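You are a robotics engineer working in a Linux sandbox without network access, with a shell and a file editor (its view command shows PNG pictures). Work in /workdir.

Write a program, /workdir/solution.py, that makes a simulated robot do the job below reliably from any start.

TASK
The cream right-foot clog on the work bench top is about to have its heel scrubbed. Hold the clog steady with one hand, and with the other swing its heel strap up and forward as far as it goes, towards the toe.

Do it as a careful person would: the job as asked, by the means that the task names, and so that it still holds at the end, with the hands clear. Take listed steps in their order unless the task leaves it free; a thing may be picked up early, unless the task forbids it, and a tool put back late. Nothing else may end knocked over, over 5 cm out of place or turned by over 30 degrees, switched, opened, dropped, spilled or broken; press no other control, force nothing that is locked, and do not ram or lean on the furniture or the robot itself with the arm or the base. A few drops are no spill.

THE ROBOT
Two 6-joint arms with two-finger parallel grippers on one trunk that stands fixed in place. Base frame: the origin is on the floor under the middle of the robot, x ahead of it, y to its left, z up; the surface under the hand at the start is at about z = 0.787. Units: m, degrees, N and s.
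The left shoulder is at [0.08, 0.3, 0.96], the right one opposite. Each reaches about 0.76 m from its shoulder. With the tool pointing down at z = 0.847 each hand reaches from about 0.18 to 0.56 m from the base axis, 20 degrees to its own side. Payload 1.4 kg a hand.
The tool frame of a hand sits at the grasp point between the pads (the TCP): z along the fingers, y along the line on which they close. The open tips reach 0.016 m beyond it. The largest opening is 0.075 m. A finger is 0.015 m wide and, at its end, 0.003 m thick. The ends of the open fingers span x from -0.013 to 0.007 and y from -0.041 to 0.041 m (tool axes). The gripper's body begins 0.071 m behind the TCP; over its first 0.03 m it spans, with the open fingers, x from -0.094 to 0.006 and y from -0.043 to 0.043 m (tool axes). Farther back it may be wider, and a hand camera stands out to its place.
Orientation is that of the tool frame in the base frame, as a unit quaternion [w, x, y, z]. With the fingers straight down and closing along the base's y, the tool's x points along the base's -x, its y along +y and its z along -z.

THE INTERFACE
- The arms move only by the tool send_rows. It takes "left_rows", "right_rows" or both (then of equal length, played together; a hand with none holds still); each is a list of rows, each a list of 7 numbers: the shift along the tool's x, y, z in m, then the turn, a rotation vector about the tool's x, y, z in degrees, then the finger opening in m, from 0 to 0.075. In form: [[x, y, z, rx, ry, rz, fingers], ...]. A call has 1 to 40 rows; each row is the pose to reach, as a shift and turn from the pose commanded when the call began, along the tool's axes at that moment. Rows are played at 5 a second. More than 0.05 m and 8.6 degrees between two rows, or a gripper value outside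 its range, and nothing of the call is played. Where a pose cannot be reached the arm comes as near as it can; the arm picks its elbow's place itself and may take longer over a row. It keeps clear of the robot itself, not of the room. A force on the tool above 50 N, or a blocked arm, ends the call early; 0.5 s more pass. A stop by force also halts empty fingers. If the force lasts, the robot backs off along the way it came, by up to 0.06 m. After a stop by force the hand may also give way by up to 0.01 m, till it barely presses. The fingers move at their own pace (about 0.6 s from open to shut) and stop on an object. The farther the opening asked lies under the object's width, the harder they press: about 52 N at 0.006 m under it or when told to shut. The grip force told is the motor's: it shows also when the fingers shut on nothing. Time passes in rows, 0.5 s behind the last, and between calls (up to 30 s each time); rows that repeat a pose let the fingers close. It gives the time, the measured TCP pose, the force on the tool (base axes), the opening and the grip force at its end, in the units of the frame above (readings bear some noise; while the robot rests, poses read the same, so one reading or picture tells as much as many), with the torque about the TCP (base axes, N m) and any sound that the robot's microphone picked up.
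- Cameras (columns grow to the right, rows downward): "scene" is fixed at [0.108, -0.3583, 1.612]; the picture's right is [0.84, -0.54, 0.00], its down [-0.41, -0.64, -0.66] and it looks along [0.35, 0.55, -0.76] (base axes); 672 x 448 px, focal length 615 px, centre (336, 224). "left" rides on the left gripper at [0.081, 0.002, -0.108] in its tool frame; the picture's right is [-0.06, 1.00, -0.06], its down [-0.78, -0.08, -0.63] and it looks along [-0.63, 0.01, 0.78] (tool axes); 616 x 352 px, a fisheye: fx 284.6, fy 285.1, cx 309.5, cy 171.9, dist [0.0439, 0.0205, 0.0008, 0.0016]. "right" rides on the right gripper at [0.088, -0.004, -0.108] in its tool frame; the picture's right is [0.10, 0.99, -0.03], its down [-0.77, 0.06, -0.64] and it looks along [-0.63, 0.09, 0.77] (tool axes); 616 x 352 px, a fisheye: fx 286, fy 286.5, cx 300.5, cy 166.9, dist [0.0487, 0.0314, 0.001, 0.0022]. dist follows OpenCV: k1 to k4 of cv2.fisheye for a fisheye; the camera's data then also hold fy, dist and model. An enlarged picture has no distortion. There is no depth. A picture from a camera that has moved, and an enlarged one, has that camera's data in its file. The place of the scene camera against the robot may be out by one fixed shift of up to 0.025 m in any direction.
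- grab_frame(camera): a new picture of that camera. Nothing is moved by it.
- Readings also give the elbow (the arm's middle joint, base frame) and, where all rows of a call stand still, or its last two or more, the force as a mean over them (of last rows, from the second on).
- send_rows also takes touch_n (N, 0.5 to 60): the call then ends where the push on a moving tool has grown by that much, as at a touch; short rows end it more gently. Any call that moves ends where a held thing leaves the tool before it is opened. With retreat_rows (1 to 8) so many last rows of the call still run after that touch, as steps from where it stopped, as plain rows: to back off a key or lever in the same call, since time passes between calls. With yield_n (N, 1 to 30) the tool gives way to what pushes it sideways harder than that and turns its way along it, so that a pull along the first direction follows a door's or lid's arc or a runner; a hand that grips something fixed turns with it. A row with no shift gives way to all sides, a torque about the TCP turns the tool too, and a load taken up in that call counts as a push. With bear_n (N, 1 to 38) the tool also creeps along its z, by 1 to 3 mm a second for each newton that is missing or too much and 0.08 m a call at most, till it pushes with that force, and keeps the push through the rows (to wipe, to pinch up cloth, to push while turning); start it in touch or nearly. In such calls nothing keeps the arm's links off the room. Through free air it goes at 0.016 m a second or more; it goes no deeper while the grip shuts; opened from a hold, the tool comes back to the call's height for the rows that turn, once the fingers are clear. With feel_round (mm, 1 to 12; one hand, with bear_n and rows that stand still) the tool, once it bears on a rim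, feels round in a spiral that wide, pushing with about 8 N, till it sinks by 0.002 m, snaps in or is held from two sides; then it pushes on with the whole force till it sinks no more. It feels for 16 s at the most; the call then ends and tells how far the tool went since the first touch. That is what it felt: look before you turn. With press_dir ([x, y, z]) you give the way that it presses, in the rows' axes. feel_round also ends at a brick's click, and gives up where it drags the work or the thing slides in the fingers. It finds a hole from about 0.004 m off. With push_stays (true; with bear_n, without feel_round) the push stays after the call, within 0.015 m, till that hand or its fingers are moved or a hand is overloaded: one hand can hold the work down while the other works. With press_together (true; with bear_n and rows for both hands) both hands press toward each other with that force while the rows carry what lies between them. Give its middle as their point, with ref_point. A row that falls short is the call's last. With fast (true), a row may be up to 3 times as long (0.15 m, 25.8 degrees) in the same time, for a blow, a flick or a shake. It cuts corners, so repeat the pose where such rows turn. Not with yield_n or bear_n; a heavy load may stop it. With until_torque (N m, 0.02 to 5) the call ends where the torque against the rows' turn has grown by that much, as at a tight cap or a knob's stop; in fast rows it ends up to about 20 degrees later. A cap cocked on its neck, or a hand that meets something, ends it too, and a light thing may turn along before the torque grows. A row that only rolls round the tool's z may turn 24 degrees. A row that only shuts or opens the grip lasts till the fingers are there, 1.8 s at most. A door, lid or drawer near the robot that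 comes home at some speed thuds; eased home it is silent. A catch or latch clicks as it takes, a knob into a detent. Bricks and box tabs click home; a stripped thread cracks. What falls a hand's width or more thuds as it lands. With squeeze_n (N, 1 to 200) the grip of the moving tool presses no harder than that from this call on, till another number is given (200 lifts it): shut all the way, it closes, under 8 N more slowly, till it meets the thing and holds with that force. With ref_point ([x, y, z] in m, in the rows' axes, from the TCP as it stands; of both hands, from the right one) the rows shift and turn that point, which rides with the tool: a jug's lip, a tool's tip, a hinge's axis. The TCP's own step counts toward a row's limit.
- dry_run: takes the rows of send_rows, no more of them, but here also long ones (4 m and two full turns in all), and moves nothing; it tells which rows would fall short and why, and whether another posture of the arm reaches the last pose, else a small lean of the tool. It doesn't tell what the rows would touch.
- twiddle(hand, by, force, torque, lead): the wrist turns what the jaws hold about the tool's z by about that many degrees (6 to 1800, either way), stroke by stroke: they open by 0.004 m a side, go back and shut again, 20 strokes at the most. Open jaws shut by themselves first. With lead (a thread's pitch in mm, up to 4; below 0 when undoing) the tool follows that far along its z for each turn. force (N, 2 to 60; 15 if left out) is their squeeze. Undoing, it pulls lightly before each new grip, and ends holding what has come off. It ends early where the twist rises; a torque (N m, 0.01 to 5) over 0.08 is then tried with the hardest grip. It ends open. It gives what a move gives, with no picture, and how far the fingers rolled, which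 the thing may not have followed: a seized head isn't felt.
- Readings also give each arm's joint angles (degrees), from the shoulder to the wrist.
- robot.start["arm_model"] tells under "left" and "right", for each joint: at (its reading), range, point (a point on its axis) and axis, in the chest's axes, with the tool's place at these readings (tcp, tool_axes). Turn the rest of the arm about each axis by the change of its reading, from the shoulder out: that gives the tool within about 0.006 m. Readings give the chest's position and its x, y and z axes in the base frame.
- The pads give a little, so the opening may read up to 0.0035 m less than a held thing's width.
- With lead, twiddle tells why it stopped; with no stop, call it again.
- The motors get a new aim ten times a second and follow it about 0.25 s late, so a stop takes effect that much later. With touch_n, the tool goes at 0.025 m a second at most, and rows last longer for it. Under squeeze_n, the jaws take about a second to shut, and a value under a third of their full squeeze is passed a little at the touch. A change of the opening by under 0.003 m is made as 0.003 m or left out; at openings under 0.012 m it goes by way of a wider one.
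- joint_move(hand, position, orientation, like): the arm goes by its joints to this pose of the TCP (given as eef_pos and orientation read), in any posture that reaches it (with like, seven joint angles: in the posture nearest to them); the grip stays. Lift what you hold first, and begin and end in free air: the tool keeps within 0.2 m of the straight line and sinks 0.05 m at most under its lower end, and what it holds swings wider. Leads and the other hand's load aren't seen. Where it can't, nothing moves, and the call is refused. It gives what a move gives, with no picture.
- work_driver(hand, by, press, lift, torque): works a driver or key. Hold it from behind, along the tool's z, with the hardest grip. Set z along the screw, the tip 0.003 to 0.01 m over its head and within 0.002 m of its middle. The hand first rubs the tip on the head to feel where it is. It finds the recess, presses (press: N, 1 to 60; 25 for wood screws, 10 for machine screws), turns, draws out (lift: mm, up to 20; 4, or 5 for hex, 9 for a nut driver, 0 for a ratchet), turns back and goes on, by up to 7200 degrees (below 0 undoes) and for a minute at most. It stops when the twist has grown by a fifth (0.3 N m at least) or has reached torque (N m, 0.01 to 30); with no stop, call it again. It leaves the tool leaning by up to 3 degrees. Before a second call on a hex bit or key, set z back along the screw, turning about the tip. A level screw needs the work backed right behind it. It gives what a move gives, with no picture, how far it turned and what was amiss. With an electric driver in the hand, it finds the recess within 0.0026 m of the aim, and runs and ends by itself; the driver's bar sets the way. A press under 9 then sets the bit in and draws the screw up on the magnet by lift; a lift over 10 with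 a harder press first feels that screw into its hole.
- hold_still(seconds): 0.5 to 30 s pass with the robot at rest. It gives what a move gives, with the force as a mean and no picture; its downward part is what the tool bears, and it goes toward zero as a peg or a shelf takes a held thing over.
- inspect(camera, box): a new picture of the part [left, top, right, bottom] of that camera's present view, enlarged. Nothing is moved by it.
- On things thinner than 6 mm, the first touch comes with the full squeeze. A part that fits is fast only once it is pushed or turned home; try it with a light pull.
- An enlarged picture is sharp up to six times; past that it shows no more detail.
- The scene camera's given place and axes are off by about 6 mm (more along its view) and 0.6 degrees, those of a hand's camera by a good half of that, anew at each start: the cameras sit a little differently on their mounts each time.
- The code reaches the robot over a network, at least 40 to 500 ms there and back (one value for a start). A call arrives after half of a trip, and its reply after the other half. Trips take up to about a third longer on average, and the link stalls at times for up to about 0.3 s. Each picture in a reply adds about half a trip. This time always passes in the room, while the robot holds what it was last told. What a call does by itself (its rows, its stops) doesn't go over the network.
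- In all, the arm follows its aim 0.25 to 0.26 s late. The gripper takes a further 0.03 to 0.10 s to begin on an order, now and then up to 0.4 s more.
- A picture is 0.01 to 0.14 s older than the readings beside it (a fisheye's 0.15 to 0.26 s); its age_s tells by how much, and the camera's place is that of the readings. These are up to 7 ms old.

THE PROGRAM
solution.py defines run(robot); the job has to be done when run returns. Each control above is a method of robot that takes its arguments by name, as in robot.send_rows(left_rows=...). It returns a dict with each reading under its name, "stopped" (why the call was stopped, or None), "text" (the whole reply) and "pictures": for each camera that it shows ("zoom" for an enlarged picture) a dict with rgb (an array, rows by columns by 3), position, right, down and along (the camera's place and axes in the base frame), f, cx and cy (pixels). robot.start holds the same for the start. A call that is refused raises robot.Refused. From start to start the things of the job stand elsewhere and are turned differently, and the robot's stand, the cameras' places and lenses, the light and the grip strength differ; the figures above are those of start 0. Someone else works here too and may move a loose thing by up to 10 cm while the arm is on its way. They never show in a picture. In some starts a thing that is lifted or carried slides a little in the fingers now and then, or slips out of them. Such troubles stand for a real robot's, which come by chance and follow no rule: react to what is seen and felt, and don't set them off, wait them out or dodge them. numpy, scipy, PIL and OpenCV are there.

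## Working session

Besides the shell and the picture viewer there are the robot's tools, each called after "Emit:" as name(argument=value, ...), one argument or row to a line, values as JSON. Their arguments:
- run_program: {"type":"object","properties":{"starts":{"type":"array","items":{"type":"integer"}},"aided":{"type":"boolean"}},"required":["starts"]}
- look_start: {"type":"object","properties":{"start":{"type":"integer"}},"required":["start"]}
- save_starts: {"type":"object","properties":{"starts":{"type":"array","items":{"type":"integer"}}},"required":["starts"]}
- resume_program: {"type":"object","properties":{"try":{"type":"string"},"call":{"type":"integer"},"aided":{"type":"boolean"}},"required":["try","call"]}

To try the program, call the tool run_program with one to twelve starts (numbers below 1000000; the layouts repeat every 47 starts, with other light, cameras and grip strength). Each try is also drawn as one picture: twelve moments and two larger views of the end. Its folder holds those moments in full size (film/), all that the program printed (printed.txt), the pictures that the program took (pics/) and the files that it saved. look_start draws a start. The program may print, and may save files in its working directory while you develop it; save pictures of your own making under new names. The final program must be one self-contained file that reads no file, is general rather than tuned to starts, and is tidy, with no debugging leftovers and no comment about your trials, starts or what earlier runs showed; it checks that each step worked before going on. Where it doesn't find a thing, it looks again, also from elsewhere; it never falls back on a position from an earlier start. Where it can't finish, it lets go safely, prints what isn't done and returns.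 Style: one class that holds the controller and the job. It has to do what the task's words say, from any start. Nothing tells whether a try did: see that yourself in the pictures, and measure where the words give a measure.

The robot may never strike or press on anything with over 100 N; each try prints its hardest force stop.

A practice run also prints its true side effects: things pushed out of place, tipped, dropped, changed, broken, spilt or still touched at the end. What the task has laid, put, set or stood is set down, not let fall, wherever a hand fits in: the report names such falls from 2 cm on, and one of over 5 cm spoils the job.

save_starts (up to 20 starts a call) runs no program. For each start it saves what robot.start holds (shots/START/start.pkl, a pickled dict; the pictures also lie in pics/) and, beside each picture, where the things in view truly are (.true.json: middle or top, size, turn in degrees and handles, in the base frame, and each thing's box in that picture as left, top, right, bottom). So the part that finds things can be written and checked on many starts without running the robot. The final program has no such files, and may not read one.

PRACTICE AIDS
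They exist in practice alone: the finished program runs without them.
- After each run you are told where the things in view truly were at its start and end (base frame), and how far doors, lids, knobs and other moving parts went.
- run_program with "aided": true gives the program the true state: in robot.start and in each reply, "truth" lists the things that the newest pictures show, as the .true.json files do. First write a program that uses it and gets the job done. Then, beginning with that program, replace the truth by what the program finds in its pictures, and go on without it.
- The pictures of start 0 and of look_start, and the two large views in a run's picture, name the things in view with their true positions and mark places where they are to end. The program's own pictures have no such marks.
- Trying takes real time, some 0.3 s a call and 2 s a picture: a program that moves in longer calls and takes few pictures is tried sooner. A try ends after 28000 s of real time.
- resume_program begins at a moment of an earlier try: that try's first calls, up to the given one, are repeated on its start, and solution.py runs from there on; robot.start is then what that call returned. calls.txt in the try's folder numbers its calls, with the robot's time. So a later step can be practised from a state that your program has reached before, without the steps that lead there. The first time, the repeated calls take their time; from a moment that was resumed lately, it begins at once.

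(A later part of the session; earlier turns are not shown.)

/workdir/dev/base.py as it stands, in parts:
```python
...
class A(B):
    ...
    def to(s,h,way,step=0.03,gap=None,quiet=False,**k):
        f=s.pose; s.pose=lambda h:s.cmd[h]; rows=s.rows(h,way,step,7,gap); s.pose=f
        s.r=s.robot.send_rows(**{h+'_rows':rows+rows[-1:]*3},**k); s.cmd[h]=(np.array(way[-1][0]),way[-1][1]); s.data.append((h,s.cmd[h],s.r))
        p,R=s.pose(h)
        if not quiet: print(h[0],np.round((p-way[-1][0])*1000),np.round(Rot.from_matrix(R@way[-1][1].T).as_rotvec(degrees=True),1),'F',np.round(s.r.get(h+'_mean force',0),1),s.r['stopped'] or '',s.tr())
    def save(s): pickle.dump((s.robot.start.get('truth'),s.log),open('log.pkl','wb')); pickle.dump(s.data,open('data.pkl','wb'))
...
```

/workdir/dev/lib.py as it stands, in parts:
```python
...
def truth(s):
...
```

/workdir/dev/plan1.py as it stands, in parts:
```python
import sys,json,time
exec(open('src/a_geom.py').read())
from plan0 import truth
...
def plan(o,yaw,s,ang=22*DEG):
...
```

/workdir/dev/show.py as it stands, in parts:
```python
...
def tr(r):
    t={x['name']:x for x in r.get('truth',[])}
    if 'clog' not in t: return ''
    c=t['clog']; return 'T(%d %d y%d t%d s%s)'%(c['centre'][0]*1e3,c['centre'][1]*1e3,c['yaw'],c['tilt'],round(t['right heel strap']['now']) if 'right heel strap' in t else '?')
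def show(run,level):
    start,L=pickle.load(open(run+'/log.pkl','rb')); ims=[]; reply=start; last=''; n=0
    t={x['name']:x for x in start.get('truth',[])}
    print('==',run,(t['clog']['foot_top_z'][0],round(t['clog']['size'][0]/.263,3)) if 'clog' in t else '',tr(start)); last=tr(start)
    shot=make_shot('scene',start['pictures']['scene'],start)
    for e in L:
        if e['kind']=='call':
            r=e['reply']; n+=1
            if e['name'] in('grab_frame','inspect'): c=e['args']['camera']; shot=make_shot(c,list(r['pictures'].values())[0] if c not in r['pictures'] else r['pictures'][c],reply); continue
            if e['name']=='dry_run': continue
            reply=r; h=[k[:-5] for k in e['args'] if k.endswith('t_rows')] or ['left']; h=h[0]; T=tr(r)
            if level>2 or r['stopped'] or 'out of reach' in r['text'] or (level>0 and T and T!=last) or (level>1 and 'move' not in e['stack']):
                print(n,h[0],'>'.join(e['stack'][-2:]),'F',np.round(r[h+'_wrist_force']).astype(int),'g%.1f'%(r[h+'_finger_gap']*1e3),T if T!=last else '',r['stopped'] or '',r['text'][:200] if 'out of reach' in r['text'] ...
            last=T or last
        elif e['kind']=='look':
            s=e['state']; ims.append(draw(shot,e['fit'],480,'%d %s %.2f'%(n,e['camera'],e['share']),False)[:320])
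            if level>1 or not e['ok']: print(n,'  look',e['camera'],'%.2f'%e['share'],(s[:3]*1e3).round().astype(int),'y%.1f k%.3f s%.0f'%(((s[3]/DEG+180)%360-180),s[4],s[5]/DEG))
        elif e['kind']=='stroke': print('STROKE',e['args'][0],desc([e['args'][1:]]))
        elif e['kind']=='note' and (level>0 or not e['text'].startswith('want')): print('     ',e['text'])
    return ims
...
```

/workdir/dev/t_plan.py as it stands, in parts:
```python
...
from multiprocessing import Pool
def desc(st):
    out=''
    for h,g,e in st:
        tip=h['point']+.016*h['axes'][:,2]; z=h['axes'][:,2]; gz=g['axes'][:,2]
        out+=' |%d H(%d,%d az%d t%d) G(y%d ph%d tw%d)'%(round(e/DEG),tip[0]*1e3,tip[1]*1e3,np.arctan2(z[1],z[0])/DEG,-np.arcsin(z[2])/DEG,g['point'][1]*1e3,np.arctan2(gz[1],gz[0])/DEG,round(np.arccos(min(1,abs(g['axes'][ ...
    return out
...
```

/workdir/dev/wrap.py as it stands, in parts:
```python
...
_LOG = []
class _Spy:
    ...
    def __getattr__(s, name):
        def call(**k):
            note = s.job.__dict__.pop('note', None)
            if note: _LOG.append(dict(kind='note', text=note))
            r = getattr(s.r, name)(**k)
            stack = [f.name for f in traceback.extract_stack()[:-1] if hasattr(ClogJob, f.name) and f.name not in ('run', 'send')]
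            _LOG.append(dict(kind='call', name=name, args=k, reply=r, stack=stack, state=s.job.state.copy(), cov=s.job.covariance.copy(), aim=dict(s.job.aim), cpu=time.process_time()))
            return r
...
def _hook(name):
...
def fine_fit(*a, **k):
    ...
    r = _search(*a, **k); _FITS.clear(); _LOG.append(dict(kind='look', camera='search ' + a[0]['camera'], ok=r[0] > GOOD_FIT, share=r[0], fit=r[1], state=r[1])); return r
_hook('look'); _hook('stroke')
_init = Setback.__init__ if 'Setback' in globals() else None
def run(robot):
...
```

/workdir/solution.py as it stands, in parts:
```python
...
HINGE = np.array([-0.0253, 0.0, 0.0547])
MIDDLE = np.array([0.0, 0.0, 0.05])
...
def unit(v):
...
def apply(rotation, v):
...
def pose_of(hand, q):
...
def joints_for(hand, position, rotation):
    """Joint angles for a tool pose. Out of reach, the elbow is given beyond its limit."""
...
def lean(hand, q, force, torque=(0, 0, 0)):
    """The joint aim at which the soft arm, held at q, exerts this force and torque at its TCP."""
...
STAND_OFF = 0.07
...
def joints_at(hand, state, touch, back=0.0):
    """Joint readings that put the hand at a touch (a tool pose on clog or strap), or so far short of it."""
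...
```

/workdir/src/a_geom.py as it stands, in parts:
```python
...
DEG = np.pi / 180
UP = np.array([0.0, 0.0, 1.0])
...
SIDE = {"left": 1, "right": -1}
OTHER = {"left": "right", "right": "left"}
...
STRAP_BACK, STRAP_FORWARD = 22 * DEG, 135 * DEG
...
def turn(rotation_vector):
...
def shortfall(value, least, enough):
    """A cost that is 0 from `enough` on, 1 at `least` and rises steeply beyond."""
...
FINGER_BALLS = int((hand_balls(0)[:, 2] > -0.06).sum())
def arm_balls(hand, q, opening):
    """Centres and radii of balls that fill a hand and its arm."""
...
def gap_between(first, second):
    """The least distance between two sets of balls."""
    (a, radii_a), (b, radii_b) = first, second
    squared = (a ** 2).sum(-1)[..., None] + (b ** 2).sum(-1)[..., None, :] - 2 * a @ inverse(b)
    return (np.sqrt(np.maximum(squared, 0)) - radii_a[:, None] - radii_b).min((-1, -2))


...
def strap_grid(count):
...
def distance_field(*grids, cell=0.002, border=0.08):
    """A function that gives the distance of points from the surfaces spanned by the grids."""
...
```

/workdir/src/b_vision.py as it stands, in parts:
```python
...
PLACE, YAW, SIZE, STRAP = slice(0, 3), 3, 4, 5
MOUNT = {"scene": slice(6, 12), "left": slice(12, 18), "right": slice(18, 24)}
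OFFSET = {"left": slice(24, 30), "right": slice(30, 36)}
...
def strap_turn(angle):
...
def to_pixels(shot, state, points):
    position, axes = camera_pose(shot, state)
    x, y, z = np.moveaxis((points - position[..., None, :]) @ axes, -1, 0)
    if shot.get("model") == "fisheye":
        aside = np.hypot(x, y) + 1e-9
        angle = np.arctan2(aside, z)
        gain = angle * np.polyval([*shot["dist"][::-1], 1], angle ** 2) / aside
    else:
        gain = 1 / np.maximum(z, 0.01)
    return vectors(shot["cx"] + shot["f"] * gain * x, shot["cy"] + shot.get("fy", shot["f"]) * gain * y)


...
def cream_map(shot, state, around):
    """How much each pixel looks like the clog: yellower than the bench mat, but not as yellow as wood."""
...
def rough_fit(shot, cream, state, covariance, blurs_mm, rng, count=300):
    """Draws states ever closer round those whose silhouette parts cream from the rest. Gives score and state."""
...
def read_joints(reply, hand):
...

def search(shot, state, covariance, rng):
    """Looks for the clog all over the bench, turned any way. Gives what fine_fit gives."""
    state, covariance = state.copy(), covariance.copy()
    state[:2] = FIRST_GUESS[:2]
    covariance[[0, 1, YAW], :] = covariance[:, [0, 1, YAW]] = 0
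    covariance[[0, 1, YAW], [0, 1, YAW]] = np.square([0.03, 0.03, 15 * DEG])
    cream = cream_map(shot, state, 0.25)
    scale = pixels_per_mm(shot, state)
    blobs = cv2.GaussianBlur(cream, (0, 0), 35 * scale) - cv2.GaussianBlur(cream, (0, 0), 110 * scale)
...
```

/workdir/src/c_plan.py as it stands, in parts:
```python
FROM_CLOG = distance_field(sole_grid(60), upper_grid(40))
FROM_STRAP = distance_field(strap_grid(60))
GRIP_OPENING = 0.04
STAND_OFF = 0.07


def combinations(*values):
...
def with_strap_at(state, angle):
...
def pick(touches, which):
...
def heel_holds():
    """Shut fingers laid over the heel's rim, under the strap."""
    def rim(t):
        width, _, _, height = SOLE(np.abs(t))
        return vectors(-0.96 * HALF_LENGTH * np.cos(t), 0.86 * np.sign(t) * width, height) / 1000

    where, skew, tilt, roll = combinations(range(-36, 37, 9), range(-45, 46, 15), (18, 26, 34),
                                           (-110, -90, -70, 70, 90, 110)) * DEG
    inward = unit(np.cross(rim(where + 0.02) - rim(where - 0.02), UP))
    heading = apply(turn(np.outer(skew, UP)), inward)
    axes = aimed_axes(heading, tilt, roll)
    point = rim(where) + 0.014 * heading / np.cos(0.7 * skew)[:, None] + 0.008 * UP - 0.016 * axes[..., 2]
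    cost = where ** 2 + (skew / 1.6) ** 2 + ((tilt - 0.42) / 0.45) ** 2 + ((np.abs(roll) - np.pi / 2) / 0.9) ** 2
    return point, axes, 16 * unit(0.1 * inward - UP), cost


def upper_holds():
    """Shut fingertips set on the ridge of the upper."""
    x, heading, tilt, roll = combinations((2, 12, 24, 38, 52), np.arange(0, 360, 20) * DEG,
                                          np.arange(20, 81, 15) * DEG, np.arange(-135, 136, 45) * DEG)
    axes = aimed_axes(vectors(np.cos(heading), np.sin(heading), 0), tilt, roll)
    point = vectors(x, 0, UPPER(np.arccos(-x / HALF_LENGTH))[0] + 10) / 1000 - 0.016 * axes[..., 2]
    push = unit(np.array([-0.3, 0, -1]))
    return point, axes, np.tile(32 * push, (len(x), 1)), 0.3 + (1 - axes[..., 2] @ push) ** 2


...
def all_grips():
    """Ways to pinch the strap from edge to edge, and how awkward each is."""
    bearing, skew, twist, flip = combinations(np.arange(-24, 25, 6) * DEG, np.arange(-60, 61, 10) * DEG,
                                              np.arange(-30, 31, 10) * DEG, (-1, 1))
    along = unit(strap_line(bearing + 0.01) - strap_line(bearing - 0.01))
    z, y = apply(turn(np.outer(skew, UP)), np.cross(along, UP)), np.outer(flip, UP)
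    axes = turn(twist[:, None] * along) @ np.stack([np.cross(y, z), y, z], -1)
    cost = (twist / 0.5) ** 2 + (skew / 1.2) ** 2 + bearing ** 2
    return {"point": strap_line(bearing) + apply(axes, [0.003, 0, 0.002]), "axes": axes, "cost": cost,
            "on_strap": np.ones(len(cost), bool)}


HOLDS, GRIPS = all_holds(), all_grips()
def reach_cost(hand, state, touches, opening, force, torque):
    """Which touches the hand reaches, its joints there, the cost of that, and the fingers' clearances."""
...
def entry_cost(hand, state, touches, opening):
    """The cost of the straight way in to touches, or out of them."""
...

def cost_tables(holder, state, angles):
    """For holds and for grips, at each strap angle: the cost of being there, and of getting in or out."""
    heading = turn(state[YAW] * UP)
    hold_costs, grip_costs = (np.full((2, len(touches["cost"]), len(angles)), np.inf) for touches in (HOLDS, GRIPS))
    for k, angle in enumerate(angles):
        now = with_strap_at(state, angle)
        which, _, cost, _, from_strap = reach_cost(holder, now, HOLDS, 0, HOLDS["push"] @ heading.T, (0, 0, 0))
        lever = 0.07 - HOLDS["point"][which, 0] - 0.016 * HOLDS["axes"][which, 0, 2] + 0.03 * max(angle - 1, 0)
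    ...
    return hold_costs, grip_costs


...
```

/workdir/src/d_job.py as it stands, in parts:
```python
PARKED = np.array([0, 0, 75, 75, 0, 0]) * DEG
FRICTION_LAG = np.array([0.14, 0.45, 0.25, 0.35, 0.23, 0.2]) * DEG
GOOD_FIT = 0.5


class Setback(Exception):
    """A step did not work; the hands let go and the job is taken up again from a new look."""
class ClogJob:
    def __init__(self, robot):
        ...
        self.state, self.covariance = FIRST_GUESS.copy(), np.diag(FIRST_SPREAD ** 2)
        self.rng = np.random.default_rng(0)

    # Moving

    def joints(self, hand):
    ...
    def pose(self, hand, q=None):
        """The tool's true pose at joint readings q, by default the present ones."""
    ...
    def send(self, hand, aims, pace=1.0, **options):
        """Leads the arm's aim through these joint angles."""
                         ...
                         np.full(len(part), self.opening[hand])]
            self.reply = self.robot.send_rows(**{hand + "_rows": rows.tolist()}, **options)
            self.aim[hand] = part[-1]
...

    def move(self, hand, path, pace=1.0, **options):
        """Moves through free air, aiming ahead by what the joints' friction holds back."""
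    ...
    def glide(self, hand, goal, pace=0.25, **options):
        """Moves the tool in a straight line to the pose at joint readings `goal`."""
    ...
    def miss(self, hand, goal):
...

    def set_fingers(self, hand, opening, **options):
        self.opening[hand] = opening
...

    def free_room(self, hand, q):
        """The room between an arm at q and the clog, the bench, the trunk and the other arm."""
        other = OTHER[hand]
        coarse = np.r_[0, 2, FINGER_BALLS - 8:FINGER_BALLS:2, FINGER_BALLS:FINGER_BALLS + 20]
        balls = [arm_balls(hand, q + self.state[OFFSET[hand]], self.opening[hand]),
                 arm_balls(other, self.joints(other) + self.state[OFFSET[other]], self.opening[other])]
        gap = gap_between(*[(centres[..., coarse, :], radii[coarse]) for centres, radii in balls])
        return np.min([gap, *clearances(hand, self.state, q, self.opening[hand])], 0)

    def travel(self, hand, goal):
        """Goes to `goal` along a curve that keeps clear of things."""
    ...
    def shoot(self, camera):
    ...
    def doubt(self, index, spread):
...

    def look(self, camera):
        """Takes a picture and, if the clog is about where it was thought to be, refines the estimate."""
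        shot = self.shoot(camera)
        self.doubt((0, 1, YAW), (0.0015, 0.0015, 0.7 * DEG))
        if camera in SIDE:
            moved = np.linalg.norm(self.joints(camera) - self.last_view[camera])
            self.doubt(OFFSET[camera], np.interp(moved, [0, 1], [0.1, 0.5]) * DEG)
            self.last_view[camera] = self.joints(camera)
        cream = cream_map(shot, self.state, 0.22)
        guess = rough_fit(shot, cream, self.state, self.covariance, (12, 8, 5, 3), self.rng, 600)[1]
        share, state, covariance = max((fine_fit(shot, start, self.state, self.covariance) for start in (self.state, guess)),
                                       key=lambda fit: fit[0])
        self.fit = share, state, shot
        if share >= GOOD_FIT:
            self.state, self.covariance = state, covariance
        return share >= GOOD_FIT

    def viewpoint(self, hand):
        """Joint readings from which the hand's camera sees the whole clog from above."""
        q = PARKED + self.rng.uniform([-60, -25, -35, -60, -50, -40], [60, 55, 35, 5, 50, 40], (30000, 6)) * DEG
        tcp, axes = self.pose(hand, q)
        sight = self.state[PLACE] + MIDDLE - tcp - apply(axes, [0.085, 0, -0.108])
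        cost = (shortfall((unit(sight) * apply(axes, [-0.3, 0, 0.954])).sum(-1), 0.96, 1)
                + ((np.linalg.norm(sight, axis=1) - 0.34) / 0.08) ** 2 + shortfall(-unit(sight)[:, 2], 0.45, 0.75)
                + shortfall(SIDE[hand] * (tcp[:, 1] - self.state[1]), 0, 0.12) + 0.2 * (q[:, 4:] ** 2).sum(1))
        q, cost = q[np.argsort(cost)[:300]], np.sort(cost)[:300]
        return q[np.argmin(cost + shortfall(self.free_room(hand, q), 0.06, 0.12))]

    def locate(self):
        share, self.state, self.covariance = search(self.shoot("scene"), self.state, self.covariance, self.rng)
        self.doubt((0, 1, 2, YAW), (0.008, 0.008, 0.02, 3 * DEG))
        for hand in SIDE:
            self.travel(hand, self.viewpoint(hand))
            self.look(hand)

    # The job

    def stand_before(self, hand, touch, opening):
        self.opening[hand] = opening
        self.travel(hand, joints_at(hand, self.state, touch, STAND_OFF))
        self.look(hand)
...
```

View /workdir/pics/m.png

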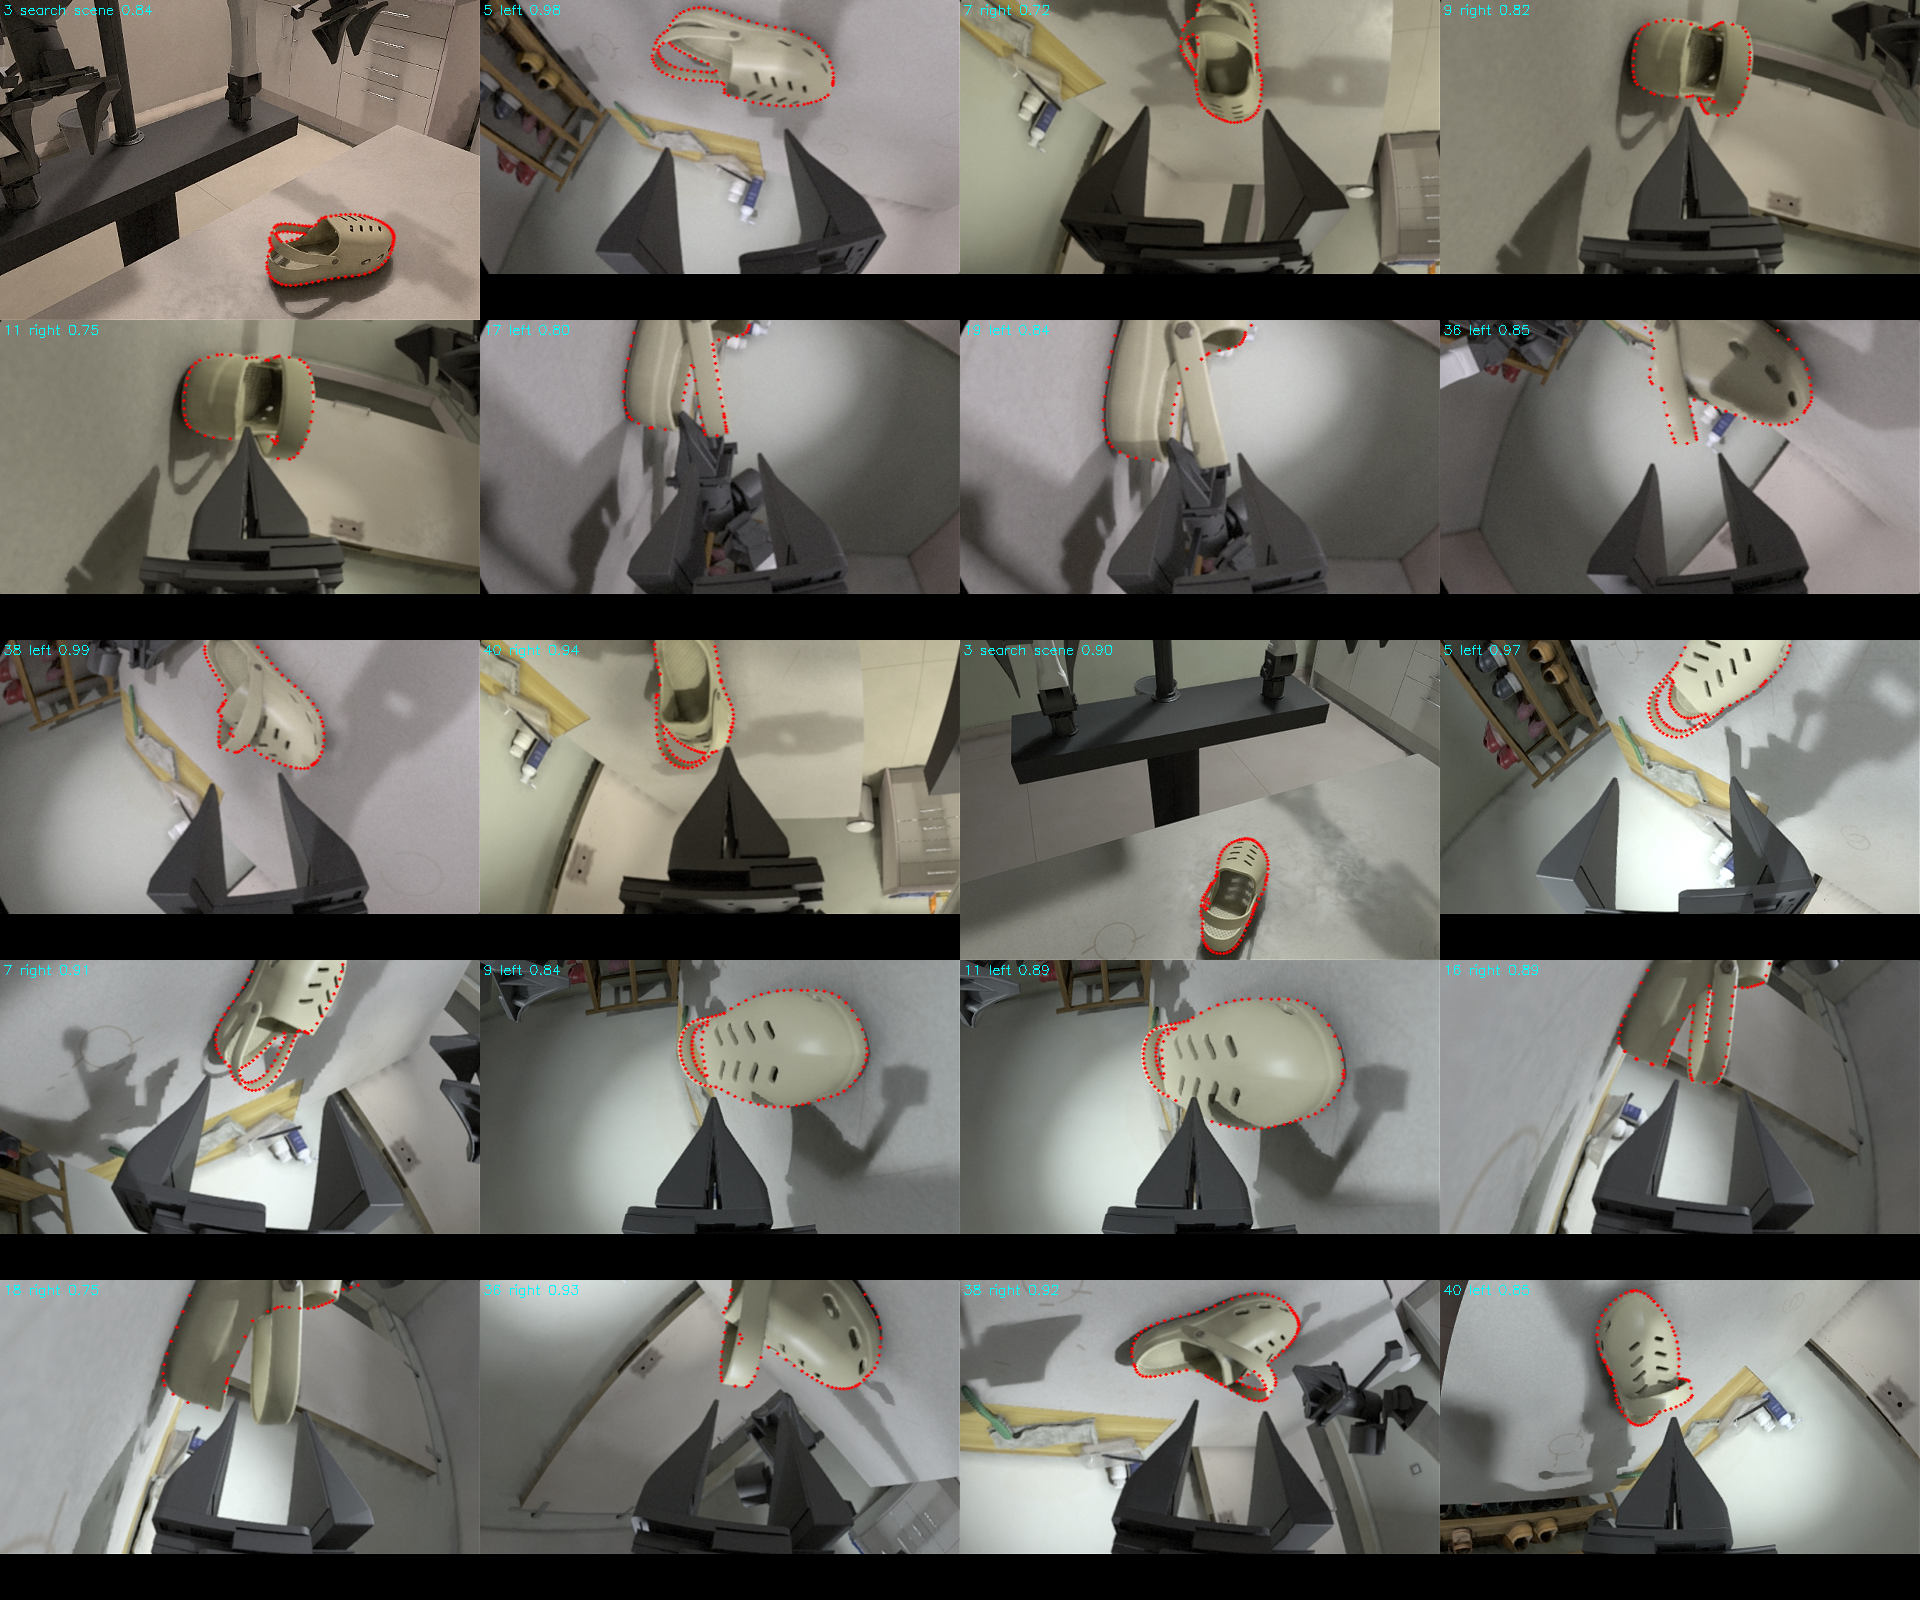

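```bash
cd /workdir
python3 - <<'E'
import re
s=open('src/b_vision.py').read()
s=s.replace('''np.polyval([*shot["dist"][::-1], 1], angle ** 2)''','''np.polyval([*shot["dist"][::-1], 1], np.minimum(angle, 1.25) ** 2)''')
open('src/b_vision.py','w').write(s)
s=open('src/c_plan.py').read()
s=s.replace("FROM_STRAP = distance_field(strap_grid(60))","FROM_STRAP = distance_field(strap_grid(60) * [1, 1, 1.15])").replace("GRIP_OPENING = 0.04\n","GRIP_OPENING = 0.042\n")
s=s[:s.index("def cost_tables")]+'''def hold_costs(hand, state, angles):
    """The cost of keeping each hold while the strap passes through these angles."""
    push = HOLDS["push"] @ turn(state[YAW] * UP).T
    worst = 0
    for angle in angles:
        which, q, cost, _, from_strap = reach_cost(hand, with_strap_at(state, angle), HOLDS, 0, push, (0, 0, 0))
        worst = np.maximum(worst, cost + shortfall(from_strap, 0.002, 0.011))
    worst += np.maximum(*(entry_cost(hand, with_strap_at(state, angle), pick(HOLDS, which), 0) for angle in angles[[0, -1]]))
    return which, q, worst


def grip_costs(hand, state, angles):
    """For each grip at each strap angle: the joints, the cost of being there and that of getting in or out."""
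    heading = turn(state[YAW] * UP)
    shape = len(GRIPS["cost"]), len(angles)
    joints, there, entry = np.zeros((*shape, 6)), np.full(shape, np.inf), np.full(shape, np.inf)
    for k, angle in enumerate(angles):
        now = with_strap_at(state, angle)
        which, q, cost, from_clog, _ = reach_cost(hand, now, GRIPS, GRIP_OPENING,
                                                  8 * heading @ strap_turn(angle) @ UP, 1.2 * heading[:, 1])
        joints[which, k], there[which, k] = q, cost + shortfall(from_clog, 0.001, 0.008)
        entry[which, k] = entry_cost(hand, now, pick(GRIPS, which), GRIP_OPENING)
    return joints, there, entry


def cheapest_strokes(there, entry):
    """Splits the swing into strokes, each with a grip of its own. Gives the cost and (grip, last angle's index)s."""
    last = there.shape[1] - 1
    plans = {last: (0.0, [])}
    for i in reversed(range(last)):
        cost = np.maximum.accumulate(there[:, i:], 1) + np.maximum(entry[:, i:], entry[:, [i]]) + 0.6
        plans[i] = min((cost[:, j - i].min() + plans[j][0], [(cost[:, j - i].argmin(), j)] + plans[j][1])
                       for j in range(i + 1, last + 1))
    return plans[0]


def plan_swing(holder, state, end, jitter):
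    """The cheapest way to swing the strap to `end` under one hold: cost, holder, hold and (grip, angle) strokes."""
    swinger = OTHER[holder]
    angles = np.linspace(state[STRAP], end, 2 + int(abs(end - state[STRAP]) / (15 * DEG)))
    holds, hold_joints, hold_cost = hold_costs(holder, state, angles)
    grip_joints, there, entry = grip_costs(swinger, state, angles)
    hold_cost, there = hold_cost + jitter(len(holds)), there + jitter(len(there))[:, None]
    usable = there < there.min(0) + 3
    centres, radii = arm_balls(swinger, grip_joints[usable] + state[OFFSET[swinger]], GRIP_OPENING)
    least = cheapest_strokes(there, entry)[0]
    best = (WORST_PLAN, holder, None, [])
    order = np.argsort(hold_cost)
    for h in np.r_[order[:40], order[40:400:4]]:
        if hold_cost[h] + least > best[0] - 0.15:
            break
        gaps = gap_between((centres, radii), arm_balls(holder, hold_joints[h] + state[OFFSET[holder]], 0))
        beside = np.full(there.shape, np.inf)
        beside[usable] = there[usable] + shortfall(gaps, 0.006, 0.018)
        cost, strokes = cheapest_strokes(beside, entry)
        if cost + hold_cost[h] < best[0]:
            best = cost + hold_cost[h], holder, pick(HOLDS, holds[h]), [(pick(GRIPS, g), angles[k]) for g, k in strokes]
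    return best


'''
s=s.replace("STAND_OFF = 0.07\n","STAND_OFF = 0.07\nWORST_PLAN = 20.0\n")
open('src/c_plan.py','w').write(s)
s=open('src/a_geom.py').read()
s=s.replace('''    """The least distance between two sets of balls."""
    (a, radii_a), (b, radii_b) = first, second
''','''    """The least distance between the balls of two arms."""
    some = np.r_[0:FINGER_BALLS:3, FINGER_BALLS:len(first[1]) - 4]
    (a, radii_a), (b, radii_b) = ((np.float32(c[..., some, :]), np.float32(r[some])) for c, r in (first, second))
''')
open('src/a_geom.py','w').write(s)
s=open('dev/t_plan.py').read()
s=s[:s.index("def desc")]+'''def desc(h,st):
    if h is None: return 'NONE'
    tip=h['point']+.016*h['axes'][:,2]; z=h['axes'][:,2]
    out='H(%d,%d a%d t%d)'%(tip[0]*1e3,tip[1]*1e3,np.arctan2(z[1],z[0])/DEG,round(-np.arcsin(z[2])/DEG))
    for g,e in st:
        gz=g['axes'][:,2]
        out+=' %d:(y%d p%d w%d)'%(round(e/DEG),g['point'][1]*1e3,np.arctan2(gz[1],gz[0])/DEG,round(np.arccos(min(1,abs(g['axes'][2,1])))/DEG))
    return out
def one(n):
    o,yaw,s=truth(n); st=np.r_[o,yaw,s,STRAP_BACK,np.zeros(30)]; t=time.time()
    c,h,H,S=min([plan_swing(h,st,STRAP_FORWARD,np.zeros) for h in SIDE],key=lambda a:a[0])
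    return c,'%d %d %s %.1f %s %.0fs'%(n,round(yaw/DEG),h[0],c,desc(H,S),time.time()-t)
if __name__=='__main__':
    R=Pool(2).map(one,[int(a) for a in sys.argv[1:]] or range(47))
    for c,r in R:
        if c>2.6 or len(R)<20: print(r)
'''
open('dev/t_plan.py','w').write(s)
E
export OMP_NUM_THREADS=1 OPENBLAS_NUM_THREADS=1; time python3 dev/t_plan.py
```

```text
1 -71 l 3.0 H(-113,0 a35 t18) 50:(y-35 p91 w20) 135:(y-29 p74 w0) 1s
4 -27 r 3.0 H(52,0 a119 t35) 78:(y17 p-45 w10) 135:(y19 p-86 w20) 2s
8 99 r 15.1 H(-112,4 a-55 t18) 36:(y33 p-108 w30) 50:(y33 p-98 w30) 135:(y20 p-56 w20) 2s
11 -173 r 3.0 H(52,0 a-140 t35) 78:(y-35 p90 w10) 135:(y-29 p74 w0) 2s
13 146 l 3.0 H(52,0 a160 t20) 135:(y27 p-89 w10) 2s
21 30 r 2.8 H(-111,-4 a20 t18) 93:(y35 p-64 w0) 135:(y27 p-91 w20) 1s
30 -171 r 3.9 H(51,0 a180 t20) 78:(y-28 p98 w30) 135:(y-29 p64 w10) 1s
32 24 r 3.0 H(-110,-7 a5 t18) 121:(y33 p-84 w0) 135:(y33 p-94 w10) 1s
39 166 l 3.3 H(52,0 a140 t35) 93:(y19 p-86 w20) 135:(y26 p-59 w10) 2s
44 -75 l 3.0 H(-113,0 a-35 t18) 64:(y-39 p26 w30) 135:(y-13 p13 w0) 4s
real	0m50.671s
user	1m34.185s
sys	0m2.562s
```

```bash
cd /workdir && python3 - <<'E'
s=open('src/c_plan.py').read()
s=s.replace('''range(-45, 46, 15), (18, 26, 34),
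                                           (-110, -90, -70, 70, 90, 110)) * DEG''','''range(-60, 61, 15), (18, 26, 34),
                                           (-110, -90, -70, -50, 50, 70, 90, 110)) * DEG''')
s=s.replace("np.arange(-24, 25, 6) * DEG","np.arange(-30, 31, 6) * DEG")
s=s.replace("(2, 12, 24, 38, 52)","(4, 20, 36, 44, 52)")
s=s.replace('''    return which, q, worst
''','''    lever = 0.07 - (HOLDS["point"] + 0.016 * HOLDS["axes"][..., 2])[which, 0] + 0.04 * max(angles[0] - 45 * DEG, 0)
    return which, q, worst + shortfall(lever, 0.018, 0.07)
''')
s+='''def plan(state, jitter):
    """The best swing for the whole way, or for its first part if a change of hold makes that much easier."""
    def best(start, end):
        return min((plan_swing(hand, with_strap_at(state, start), end, jitter) for hand in SIDE), key=lambda p: p[0])

    choice = best(state[STRAP], STRAP_FORWARD)
    for middle in (80 * DEG, 50 * DEG):
        if choice[0] > 4.5 and middle > state[STRAP] + 15 * DEG:
            cost, *first = best(state[STRAP], middle)
            cost += best(middle, STRAP_FORWARD)[0] + 1.5
            if cost < choice[0]:
                choice = cost, *first
    return choice


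'''
open('src/c_plan.py','w').write(s)
s=open('dev/t_plan.py').read()
s=s.replace("o,yaw,s=truth(n); st","o,yaw,s=truth(n%47)\n    if n>46:\n        g=np.random.default_rng(n); a=g.uniform(0,6.3); o=o+g.uniform(.03,.1)*np.array([np.cos(a),np.sin(a),0]); yaw+=g.uniform(-25,25)*DEG\n    st")
s=s.replace("min([plan_swing(h,st,STRAP_FORWARD,np.zeros) for h in SIDE],key=lambda a:a[0])","plan(st,np.zeros)").replace("'%d %d %s %.1f %s %.0fs'%(n,","'%d %s %d %s %.1f %s %.0fs'%(n,o.round(2),").replace("range(47)","range(141)").replace("c>2.6","c>4.2")
open('dev/t_plan.py','w').write(s)
E
export OMP_NUM_THREADS=1 OPENBLAS_NUM_THREADS=1; time python3 dev/t_plan.py
```

```text
30 [0.57 0.12 0.8 ] -171 r 4.3 H(36,0 a-160 t20) 64:(y-40 p94 w20) 135:(y-36 p80 w10) 1s
54 [0.63 0.2  0.69] 1 r 4.5 H(-111,-4 a20 t18) 64:(y32 p-54 w0) 107:(y35 p-64 w20) 135:(y33 p-98 w30) 1s
58 [0.5  0.14 0.67] -186 l 4.8 H(52,0 a160 t35) 64:(y37 p-88 w20) 135:(y27 p-79 w10) 5s
62 [0.37 0.2  0.73] -1 l 4.9 H(4,0 a180 t80) 50:(y-35 p91 w20) 6s
66 [ 0.74 -0.18  0.73] -134 l 20.0 NONE 1s
77 [0.59 0.06 0.8 ] -184 l 6.5 H(36,0 a160 t20) 36:(y36 p-109 w20) 78:(y33 p-98 w30) 135:(y27 p-89 w0) 3s
79 [ 0.54 -0.35  0.76] 45 l 20.0 NONE 3s
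86 [ 0.51 -0.16  0.7 ] 172 l 4.3 H(36,0 a160 t20) 78:(y27 p-91 w20) 135:(y26 p-59 w0) 2s
102 [0.7  0.21 0.65] 115 l 20.0 NONE 1s
104 [ 0.48 -0.15  0.71] -180 r 4.2 H(52,0 a-160 t35) 64:(y-35 p91 w20) 135:(y-28 p84 w10) 3s
109 [0.35 0.23 0.73] -2 l 5.5 H(4,0 a-140 t80) 80:(y-40 p84 w30) 6s
113 [ 0.71 -0.13  0.73] -131 r 5.9 H(51,0 a180 t20) 50:(y-35 p101 w20) 135:(y-28 p94 w10) 2s
126 [ 0.61 -0.33  0.76] 2 l 7.7 H(-99,16 a-27 t18) 64:(y-7 p24 w10) 93:(y2 p-3 w20) 121:(y38 p-77 w30) 135:(y33 p-98 w30) 5s
133 [ 0.61 -0.14  0.7 ] 159 l 4.7 H(36,0 a160 t20) 64:(y27 p-91 w20) 135:(y27 p-79 w0) 4s
134 [0.63 0.03 0.74] 166 l 7.4 H(36,0 a160 t20) 36:(y33 p-106 w20) 64:(y33 p-96 w20) 93:(y34 p-84 w10) 135:(y27 p-79 w10) 3s
real	3m17.494s
user	6m6.947s
sys	0m12.807s
```

```bash
cd /workdir && python3 - <<'E'
s=open('src/d_job.py').read()
s=s.replace('''        coarse = np.r_[0, 2, FINGER_BALLS - 8:FINGER_BALLS:2, FINGER_BALLS:FINGER_BALLS + 20]
        balls = [arm_balls(hand, q + self.state[OFFSET[hand]], self.opening[hand]),
                 arm_balls(other, self.joints(other) + self.state[OFFSET[other]], self.opening[other])]
        gap = gap_between(*[(centres[..., coarse, :], radii[coarse]) for centres, radii in balls])
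''','''        gap = gap_between(arm_balls(hand, q + self.state[OFFSET[hand]], self.opening[hand]),
                          arm_balls(other, self.joints(other) + self.state[OFFSET[other]], self.opening[other]))
''')
s=s.replace('''        self.rng = np.random.default_rng(0)
''','''        self.rng = np.random.default_rng(0)
        self.holding = self.gripping = None
        self.lost = True
''')
s=s.replace("GOOD_FIT = 0.5\n","GOOD_FIT = 0.55\nATTEMPTS = 7\n")
s=s[:s.index("    def look(self")]+'''    def look(self, camera):
        """Takes a picture and, if the clog is about where it was thought to be, refines the estimate."""
        shot = self.shoot(camera)
        self.doubt((0, 1, YAW), (0.0015, 0.0015, 0.7 * DEG))
        if camera in SIDE:
            moved = np.linalg.norm(self.joints(camera) - self.last_view[camera])
            self.doubt(OFFSET[camera], np.interp(moved, [0, 1], [0.1, 0.5]) * DEG)
            self.last_view[camera] = self.joints(camera)
        share, state, covariance = track(shot, self.state, self.covariance, self.rng)
        if share >= GOOD_FIT:
            self.state, self.covariance = state, covariance
        return share >= GOOD_FIT

    def keep_sight(self, hand):
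        if not self.look(hand):
            self.lost = True
            raise Setback("the clog isn't seen where it was")

    def viewpoint(self, hand):
        """Joint readings from which the hand's camera sees the whole clog from above."""
        q = PARKED + self.rng.uniform([-60, -25, -35, -60, -50, -40], [60, 55, 35, 5, 50, 40], (30000, 6)) * DEG
        tcp, axes = self.pose(hand, q)
        sight = self.state[PLACE] + MIDDLE - tcp - apply(axes, [0.085, 0, -0.108])
        cost = (shortfall((unit(sight) * apply(axes, [-0.45, 0, 0.893])).sum(-1), 0.97, 1)
                + ((np.linalg.norm(sight, axis=1) - 0.35) / 0.08) ** 2 + shortfall(-unit(sight)[:, 2], 0.4, 0.7)
                + shortfall(SIDE[hand] * (tcp[:, 1] - self.state[1]), 0, 0.12) + 0.2 * (q[:, 4:] ** 2).sum(1))
        q, cost = q[np.argsort(cost)[:300]], np.sort(cost)[:300]
        return q[np.argmin(cost + shortfall(self.free_room(hand, q), 0.06, 0.12))]

    def find(self):
        """Searches the whole bench with each camera, and again with the arms raised and turned."""
        for swivel in (None, 0, -22, 25):
            if swivel is not None:
                self.park(swivel * DEG)
            for camera in MOUNT:
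                share, state, covariance = search(self.shoot(camera), self.state, self.covariance, self.rng)
                if share >= GOOD_FIT + 0.1:
                    self.state, self.covariance, self.lost = state, covariance, False
                    self.doubt((0, 1, 2, YAW), (0.008, 0.008, 0.01, 3 * DEG))
                    return
        raise Setback("the clog isn't in sight")

    def survey(self):
        """Measures the clog and its strap with both hands' cameras."""
        if self.lost:
            self.find()
        for hand in SIDE:
            self.travel(hand, self.viewpoint(hand))
            self.keep_sight(hand)

    def park(self, swivel=0.0):
        for hand in SIDE:
            self.travel(hand, np.r_[SIDE[hand] * swivel, PARKED[1:]])

    # The job

    def stand_before(self, hand, touch, opening):
        self.opening[hand] = opening
        self.travel(hand, joints_at(hand, self.state, touch, STAND_OFF))
        self.keep_sight(hand)

    def reach_in(self, hand, touch):
        self.glide(hand, joints_at(hand, self.state, touch, STAND_OFF / 2))
        self.keep_sight(hand)
        self.glide(hand, joints_at(hand, self.state, touch))
        self.keep_sight(hand)
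        goal = joints_at(hand, self.state, touch)
        if self.miss(hand, goal) > 0.0015:
            self.move(hand, goal, 0.25)
        if self.miss(hand, goal) > 0.006:
            raise Setback(f"the {hand} hand doesn't get to its place")

    def hold_down(self, hand, hold):
        """Sets the shut fingers on the clog and leans on them, first lightly to feel that it bears them."""
        above = {**hold, "point": hold["point"] + 0.005 * UP}
        self.stand_before(hand, above, 0.0)
        self.holding = hand
        self.reach_in(hand, above)
        resting, push = joints_at(hand, self.state, hold), turn(self.state[YAW] * UP) @ hold["push"]
        self.send(hand, lean(hand, resting, -4 * UP), 0.15)
        for share in (0.5, 1):
            self.send(hand, lean(hand, self.joints(hand), share * push), 0.3)
            self.note = f"want rest {np.round(1000 * (self.pose(hand)[0] - self.pose(hand, resting)[0]) @ turn(self.state[YAW] * UP))}"
            if self.miss(hand, resting) > 0.018:
                raise Setback("the holding fingers don't rest on the clog")
        self.held_at = self.joints(hand)
        self.doubt((0, 1, YAW), (0.003, 0.003, 1.5 * DEG))

    def grip_strap(self, hand, grip):
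        self.stand_before(hand, grip, GRIP_OPENING)
        self.gripping = hand
        self.reach_in(hand, grip)
        self.set_fingers(hand, 0.0)
        self.check_hands()

    def check_hands(self):
        if not 0.013 < self.reply[self.gripping + "_finger_gap"] < 0.034:
            raise Setback("the strap isn't between the fingers")
        if self.miss(self.holding, self.held_at) > 0.02:
            raise Setback("the clog isn't held steady")

    def swing(self, hand, grip, end):
        """Turns the gripped strap about its hinge step by step, leaning harder as long as it lags."""
        heading = turn(self.state[YAW] * UP)

        def bearing():
            x, _, z = (self.pose(hand)[0] - self.state[PLACE]) @ heading - HINGE * self.state[SIZE]
            return np.arctan2(z, -x)

        def path(angle):
            return joints_at(hand, with_strap_at(self.state, angle), grip)

        start, zero, torque = self.state[STRAP], bearing() - self.state[STRAP], 1.2
        if end >= STRAP_FORWARD:
            end += OVERSWING
        self.doubt((0, 1, YAW, STRAP), (0.008, 0.008, 4 * DEG, 10 * DEG))
        for angle in np.linspace(start, end, 2 + int((end - start) / (14 * DEG)))[1:]:
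            force = 2 * torque * heading @ strap_turn(angle) @ UP - np.interp(angle, [0.8, 1.8], [0, 6]) * UP
            lead = FRICTION_LAG * np.sign(path(angle) - path(angle - 0.1))
            self.send(hand, lean(hand, path(angle), force, 0.8 * torque * heading[:, 1]) + lead, 0.35)
            reached = bearing() - zero
            self.state[STRAP] = min(reached, STRAP_FORWARD)
            torque = np.clip(torque + 6 * (angle - reached), 0.3, 3)
            self.note = f"want {angle / DEG:.0f} now {reached / DEG:.0f} torque {torque:.1f} holder {1000 * self.miss(self.holding, self.held_at):.0f}"
            self.check_hands()
            if angle - reached > 20 * DEG:
                raise Setback("the strap doesn't follow")

    def back_off(self, hand, lift):
        position, axes = pose_of(hand, self.joints(hand))
        backs = np.linspace(0, STAND_OFF, 5)[:, None]
        self.move(hand, joints_for(hand, position + lift * UP - backs * axes[:, 2], axes), 0.4)

    def release_strap(self):
        hand, self.gripping = self.gripping, None
        if hand:
            self.send(hand, self.joints(hand), 0.3)
            self.set_fingers(hand, GRIP_OPENING)
            self.back_off(hand, 0)
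            self.look(hand)

    def release_clog(self):
        hand, self.holding = self.holding, None
        if hand:
            self.send(hand, self.joints(hand), 0.4)
            self.back_off(hand, 0.006)
            self.doubt((0, 1, YAW), (0.004, 0.004, 2 * DEG))

    def strap_is_forward(self):
        return self.state[STRAP] - np.sqrt(self.covariance[STRAP, STRAP]) > STRAP_FORWARD - 5 * DEG

    def attempt(self, number):
        """Looks, and unless the strap is forward holds the clog and swings it. Tells whether it was forward."""
        self.survey()
        if self.strap_is_forward():
            return True
        _, holder, hold, strokes = plan(self.state, lambda count: self.rng.uniform(0, 0.3 * number, count))
        self.note = ("PLAN", holder, hold, strokes, _)
        if not strokes:
            raise Setback("the hands don't reach the clog and its strap")
        self.hold_down(holder, hold)
        for grip, end in strokes:
            self.grip_strap(OTHER[holder], grip)
            self.swing(OTHER[holder], grip, end)
            self.release_strap()
        return False

    def guarded(self, step, *arguments):
        try:
            return step(*arguments)
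        except (Setback, self.robot.Refused) as trouble:
            print("Setback:", trouble)
            self.note = f"SETBACK {trouble}"
            return False

    def run(self):
        for hand in SIDE:
            self.guarded(self.move, hand, [np.r_[self.joints(hand)[0], (self.joints(hand) + PARKED)[1:] / 2], PARKED])
        for number in range(ATTEMPTS):
            done = self.guarded(self.attempt, number)
            self.guarded(self.release_strap)
            self.guarded(self.release_clog)
            if done:
                break
        self.guarded(self.park)
        print("The heel strap is right forward." if done else "Not done: the heel strap isn't seen to be right forward.")


def run(robot):
    ClogJob(robot).run()
'''
s=s.replace("ATTEMPTS = 7\n","ATTEMPTS = 5\nOVERSWING = 5 * DEG\n")
open('src/d_job.py','w').write(s)
s=open('src/b_vision.py').read()
s=s.replace('''def search(shot''','''def track(shot, state, covariance, rng):
    """Fits the model near its estimate; a fit that is too far from it counts as none. Gives what fine_fit gives."""
    cream = cream_map(shot, state, 0.22)
    guesses = [state] + [rough_fit(shot, cream, state, covariance, (12, 8, 5, 3), rng, 500)[1] for _ in range(2)]
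    fits = [fine_fit(shot, guess, state, covariance) for guess in guesses]
    likely = [fit for fit in fits if (fit[1] - state) @ np.linalg.solve(covariance, fit[1] - state) < 7 ** 2]
    return max(likely, key=lambda fit: fit[0], default=(0.0, state, covariance))


def search(shot''')
open('src/b_vision.py','w').write(s)
s=open('dev/wrap.py').read()
s=s.replace("; _hook('stroke')","").replace("""            note = s.job.__dict__.pop('note', None)
            if note: _LOG.append(dict(kind='note', text=note))
""","").replace("_init = Setback.__init__ if 'Setback' in globals() else None","ClogJob.note = property(None, lambda s, v: _LOG.append(dict(kind='note', text=v)))")
open('dev/wrap.py','w').write(s)
s=open('dev/show.py').read()
s=s.replace("elif e['kind']=='stroke': print('STROKE',e['args'][0],desc([e['args'][1:]]))","elif e['kind']=='note' and e['text'][0]=='PLAN': print(n,'PLAN',e['text'][1],'%.1f'%e['text'][4],desc(*e['text'][2:4]))")
open('dev/show.py','w').write(s)
E
cat > dev/sum.py <<'E'
from lib import *
from t_plan import desc
def summ(run):
    start,L=pickle.load(open(run+'/log.pkl','rb')); out=run.split('start')[1]+':'; n=0; T=None; sw=[]; shares=[]; t=0
    def tru(r,T):
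        t={x['name']:x for x in r.get('truth',[])}; T=dict(T or {}); T.update(t); return T
    T=tru(start,None)
    def flush():
        nonlocal out,sw
        if sw:
            a=np.array(sw); out+=' [s%.0f tilt%d mv%d yw%d tq%.1f F%d g%.0f-%.0f]'%(a[-1,0],a[:,1].max(),np.linalg.norm(a[:,2:4]-a[0,2:4],axis=1).max()*1e3,abs((a[:,4]-a[0,4]+180)%360-180).max(),np.median(a[1:,5]) if len(a)>1 else 0,a[:,6].max(),a[:,7].min()*1e3,a[:,7].max()*1e3); sw=[]
    for e in L:
        if e['kind']=='call':
            n+=1; r=e['reply']; T0=T; T=tru(r,T); t=r.get('time_s',t)
            if 'clog' in T0 and 'swing' not in e['stack']:
                d=np.linalg.norm(np.subtract(T['clog']['centre'],T0['clog']['centre']))
                if d>.004: out+=' (%d %s MOVED %d %d)'%(n,e['stack'][-2 if e['stack'][-1]=='move' else -1],d*1e3,(T['clog']['yaw']-T0['clog']['yaw']+180)%360-180)
            if e['name']!='send_rows': continue
            h=[k[:-5] for k in e['args'] if k.endswith('t_rows')][0]
            if 'right heel strap' in T and ('swing' in e['stack'] or e['stack'][-2:]==['grip_strap','set_fingers']):
                c,s=T['clog'],T['right heel strap']; F=np.array(r.get(h+'_mean force',r[h+'_wrist_force'])); M=np.array(r[h+'_moment']); tcp=pose_of(h,read_joints(r,h)+e['state'][OFFSET[h]])[0]
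                sw.append([s['now'],c['tilt'],*c['centre'][:2],c['yaw'],-(M+np.cross(tcp-s['pivot'],F))@s['axis'],np.linalg.norm(F),r[h+'_finger_gap']])
            else: flush()
        elif e['kind']=='look':
            if e['ok']: shares.append(e['share'])
            else: out+=' (%d BADLOOK %s %.2f)'%(n,e['camera'],e['share'])
            st=e['state']
        elif e['kind']=='note':
            x=e['text']
            if x[0]=='PLAN': out+=' %s %.1f %s'%(x[1][0],x[4],desc(*x[2:4]))
            elif not x.startswith('want'): flush(); out+=' <%d %s>'%(n,x[8:] if x.startswith('SETB') else x)
    print(out,'| fit%.2f est%.0f n%d %ds'%(min(shares),st[STRAP]/DEG,n,t))
for run in sys.argv[1:]: summ(run)
E
cat src/*.py dev/wrap.py > solution.py
```

```text
(no output)
```

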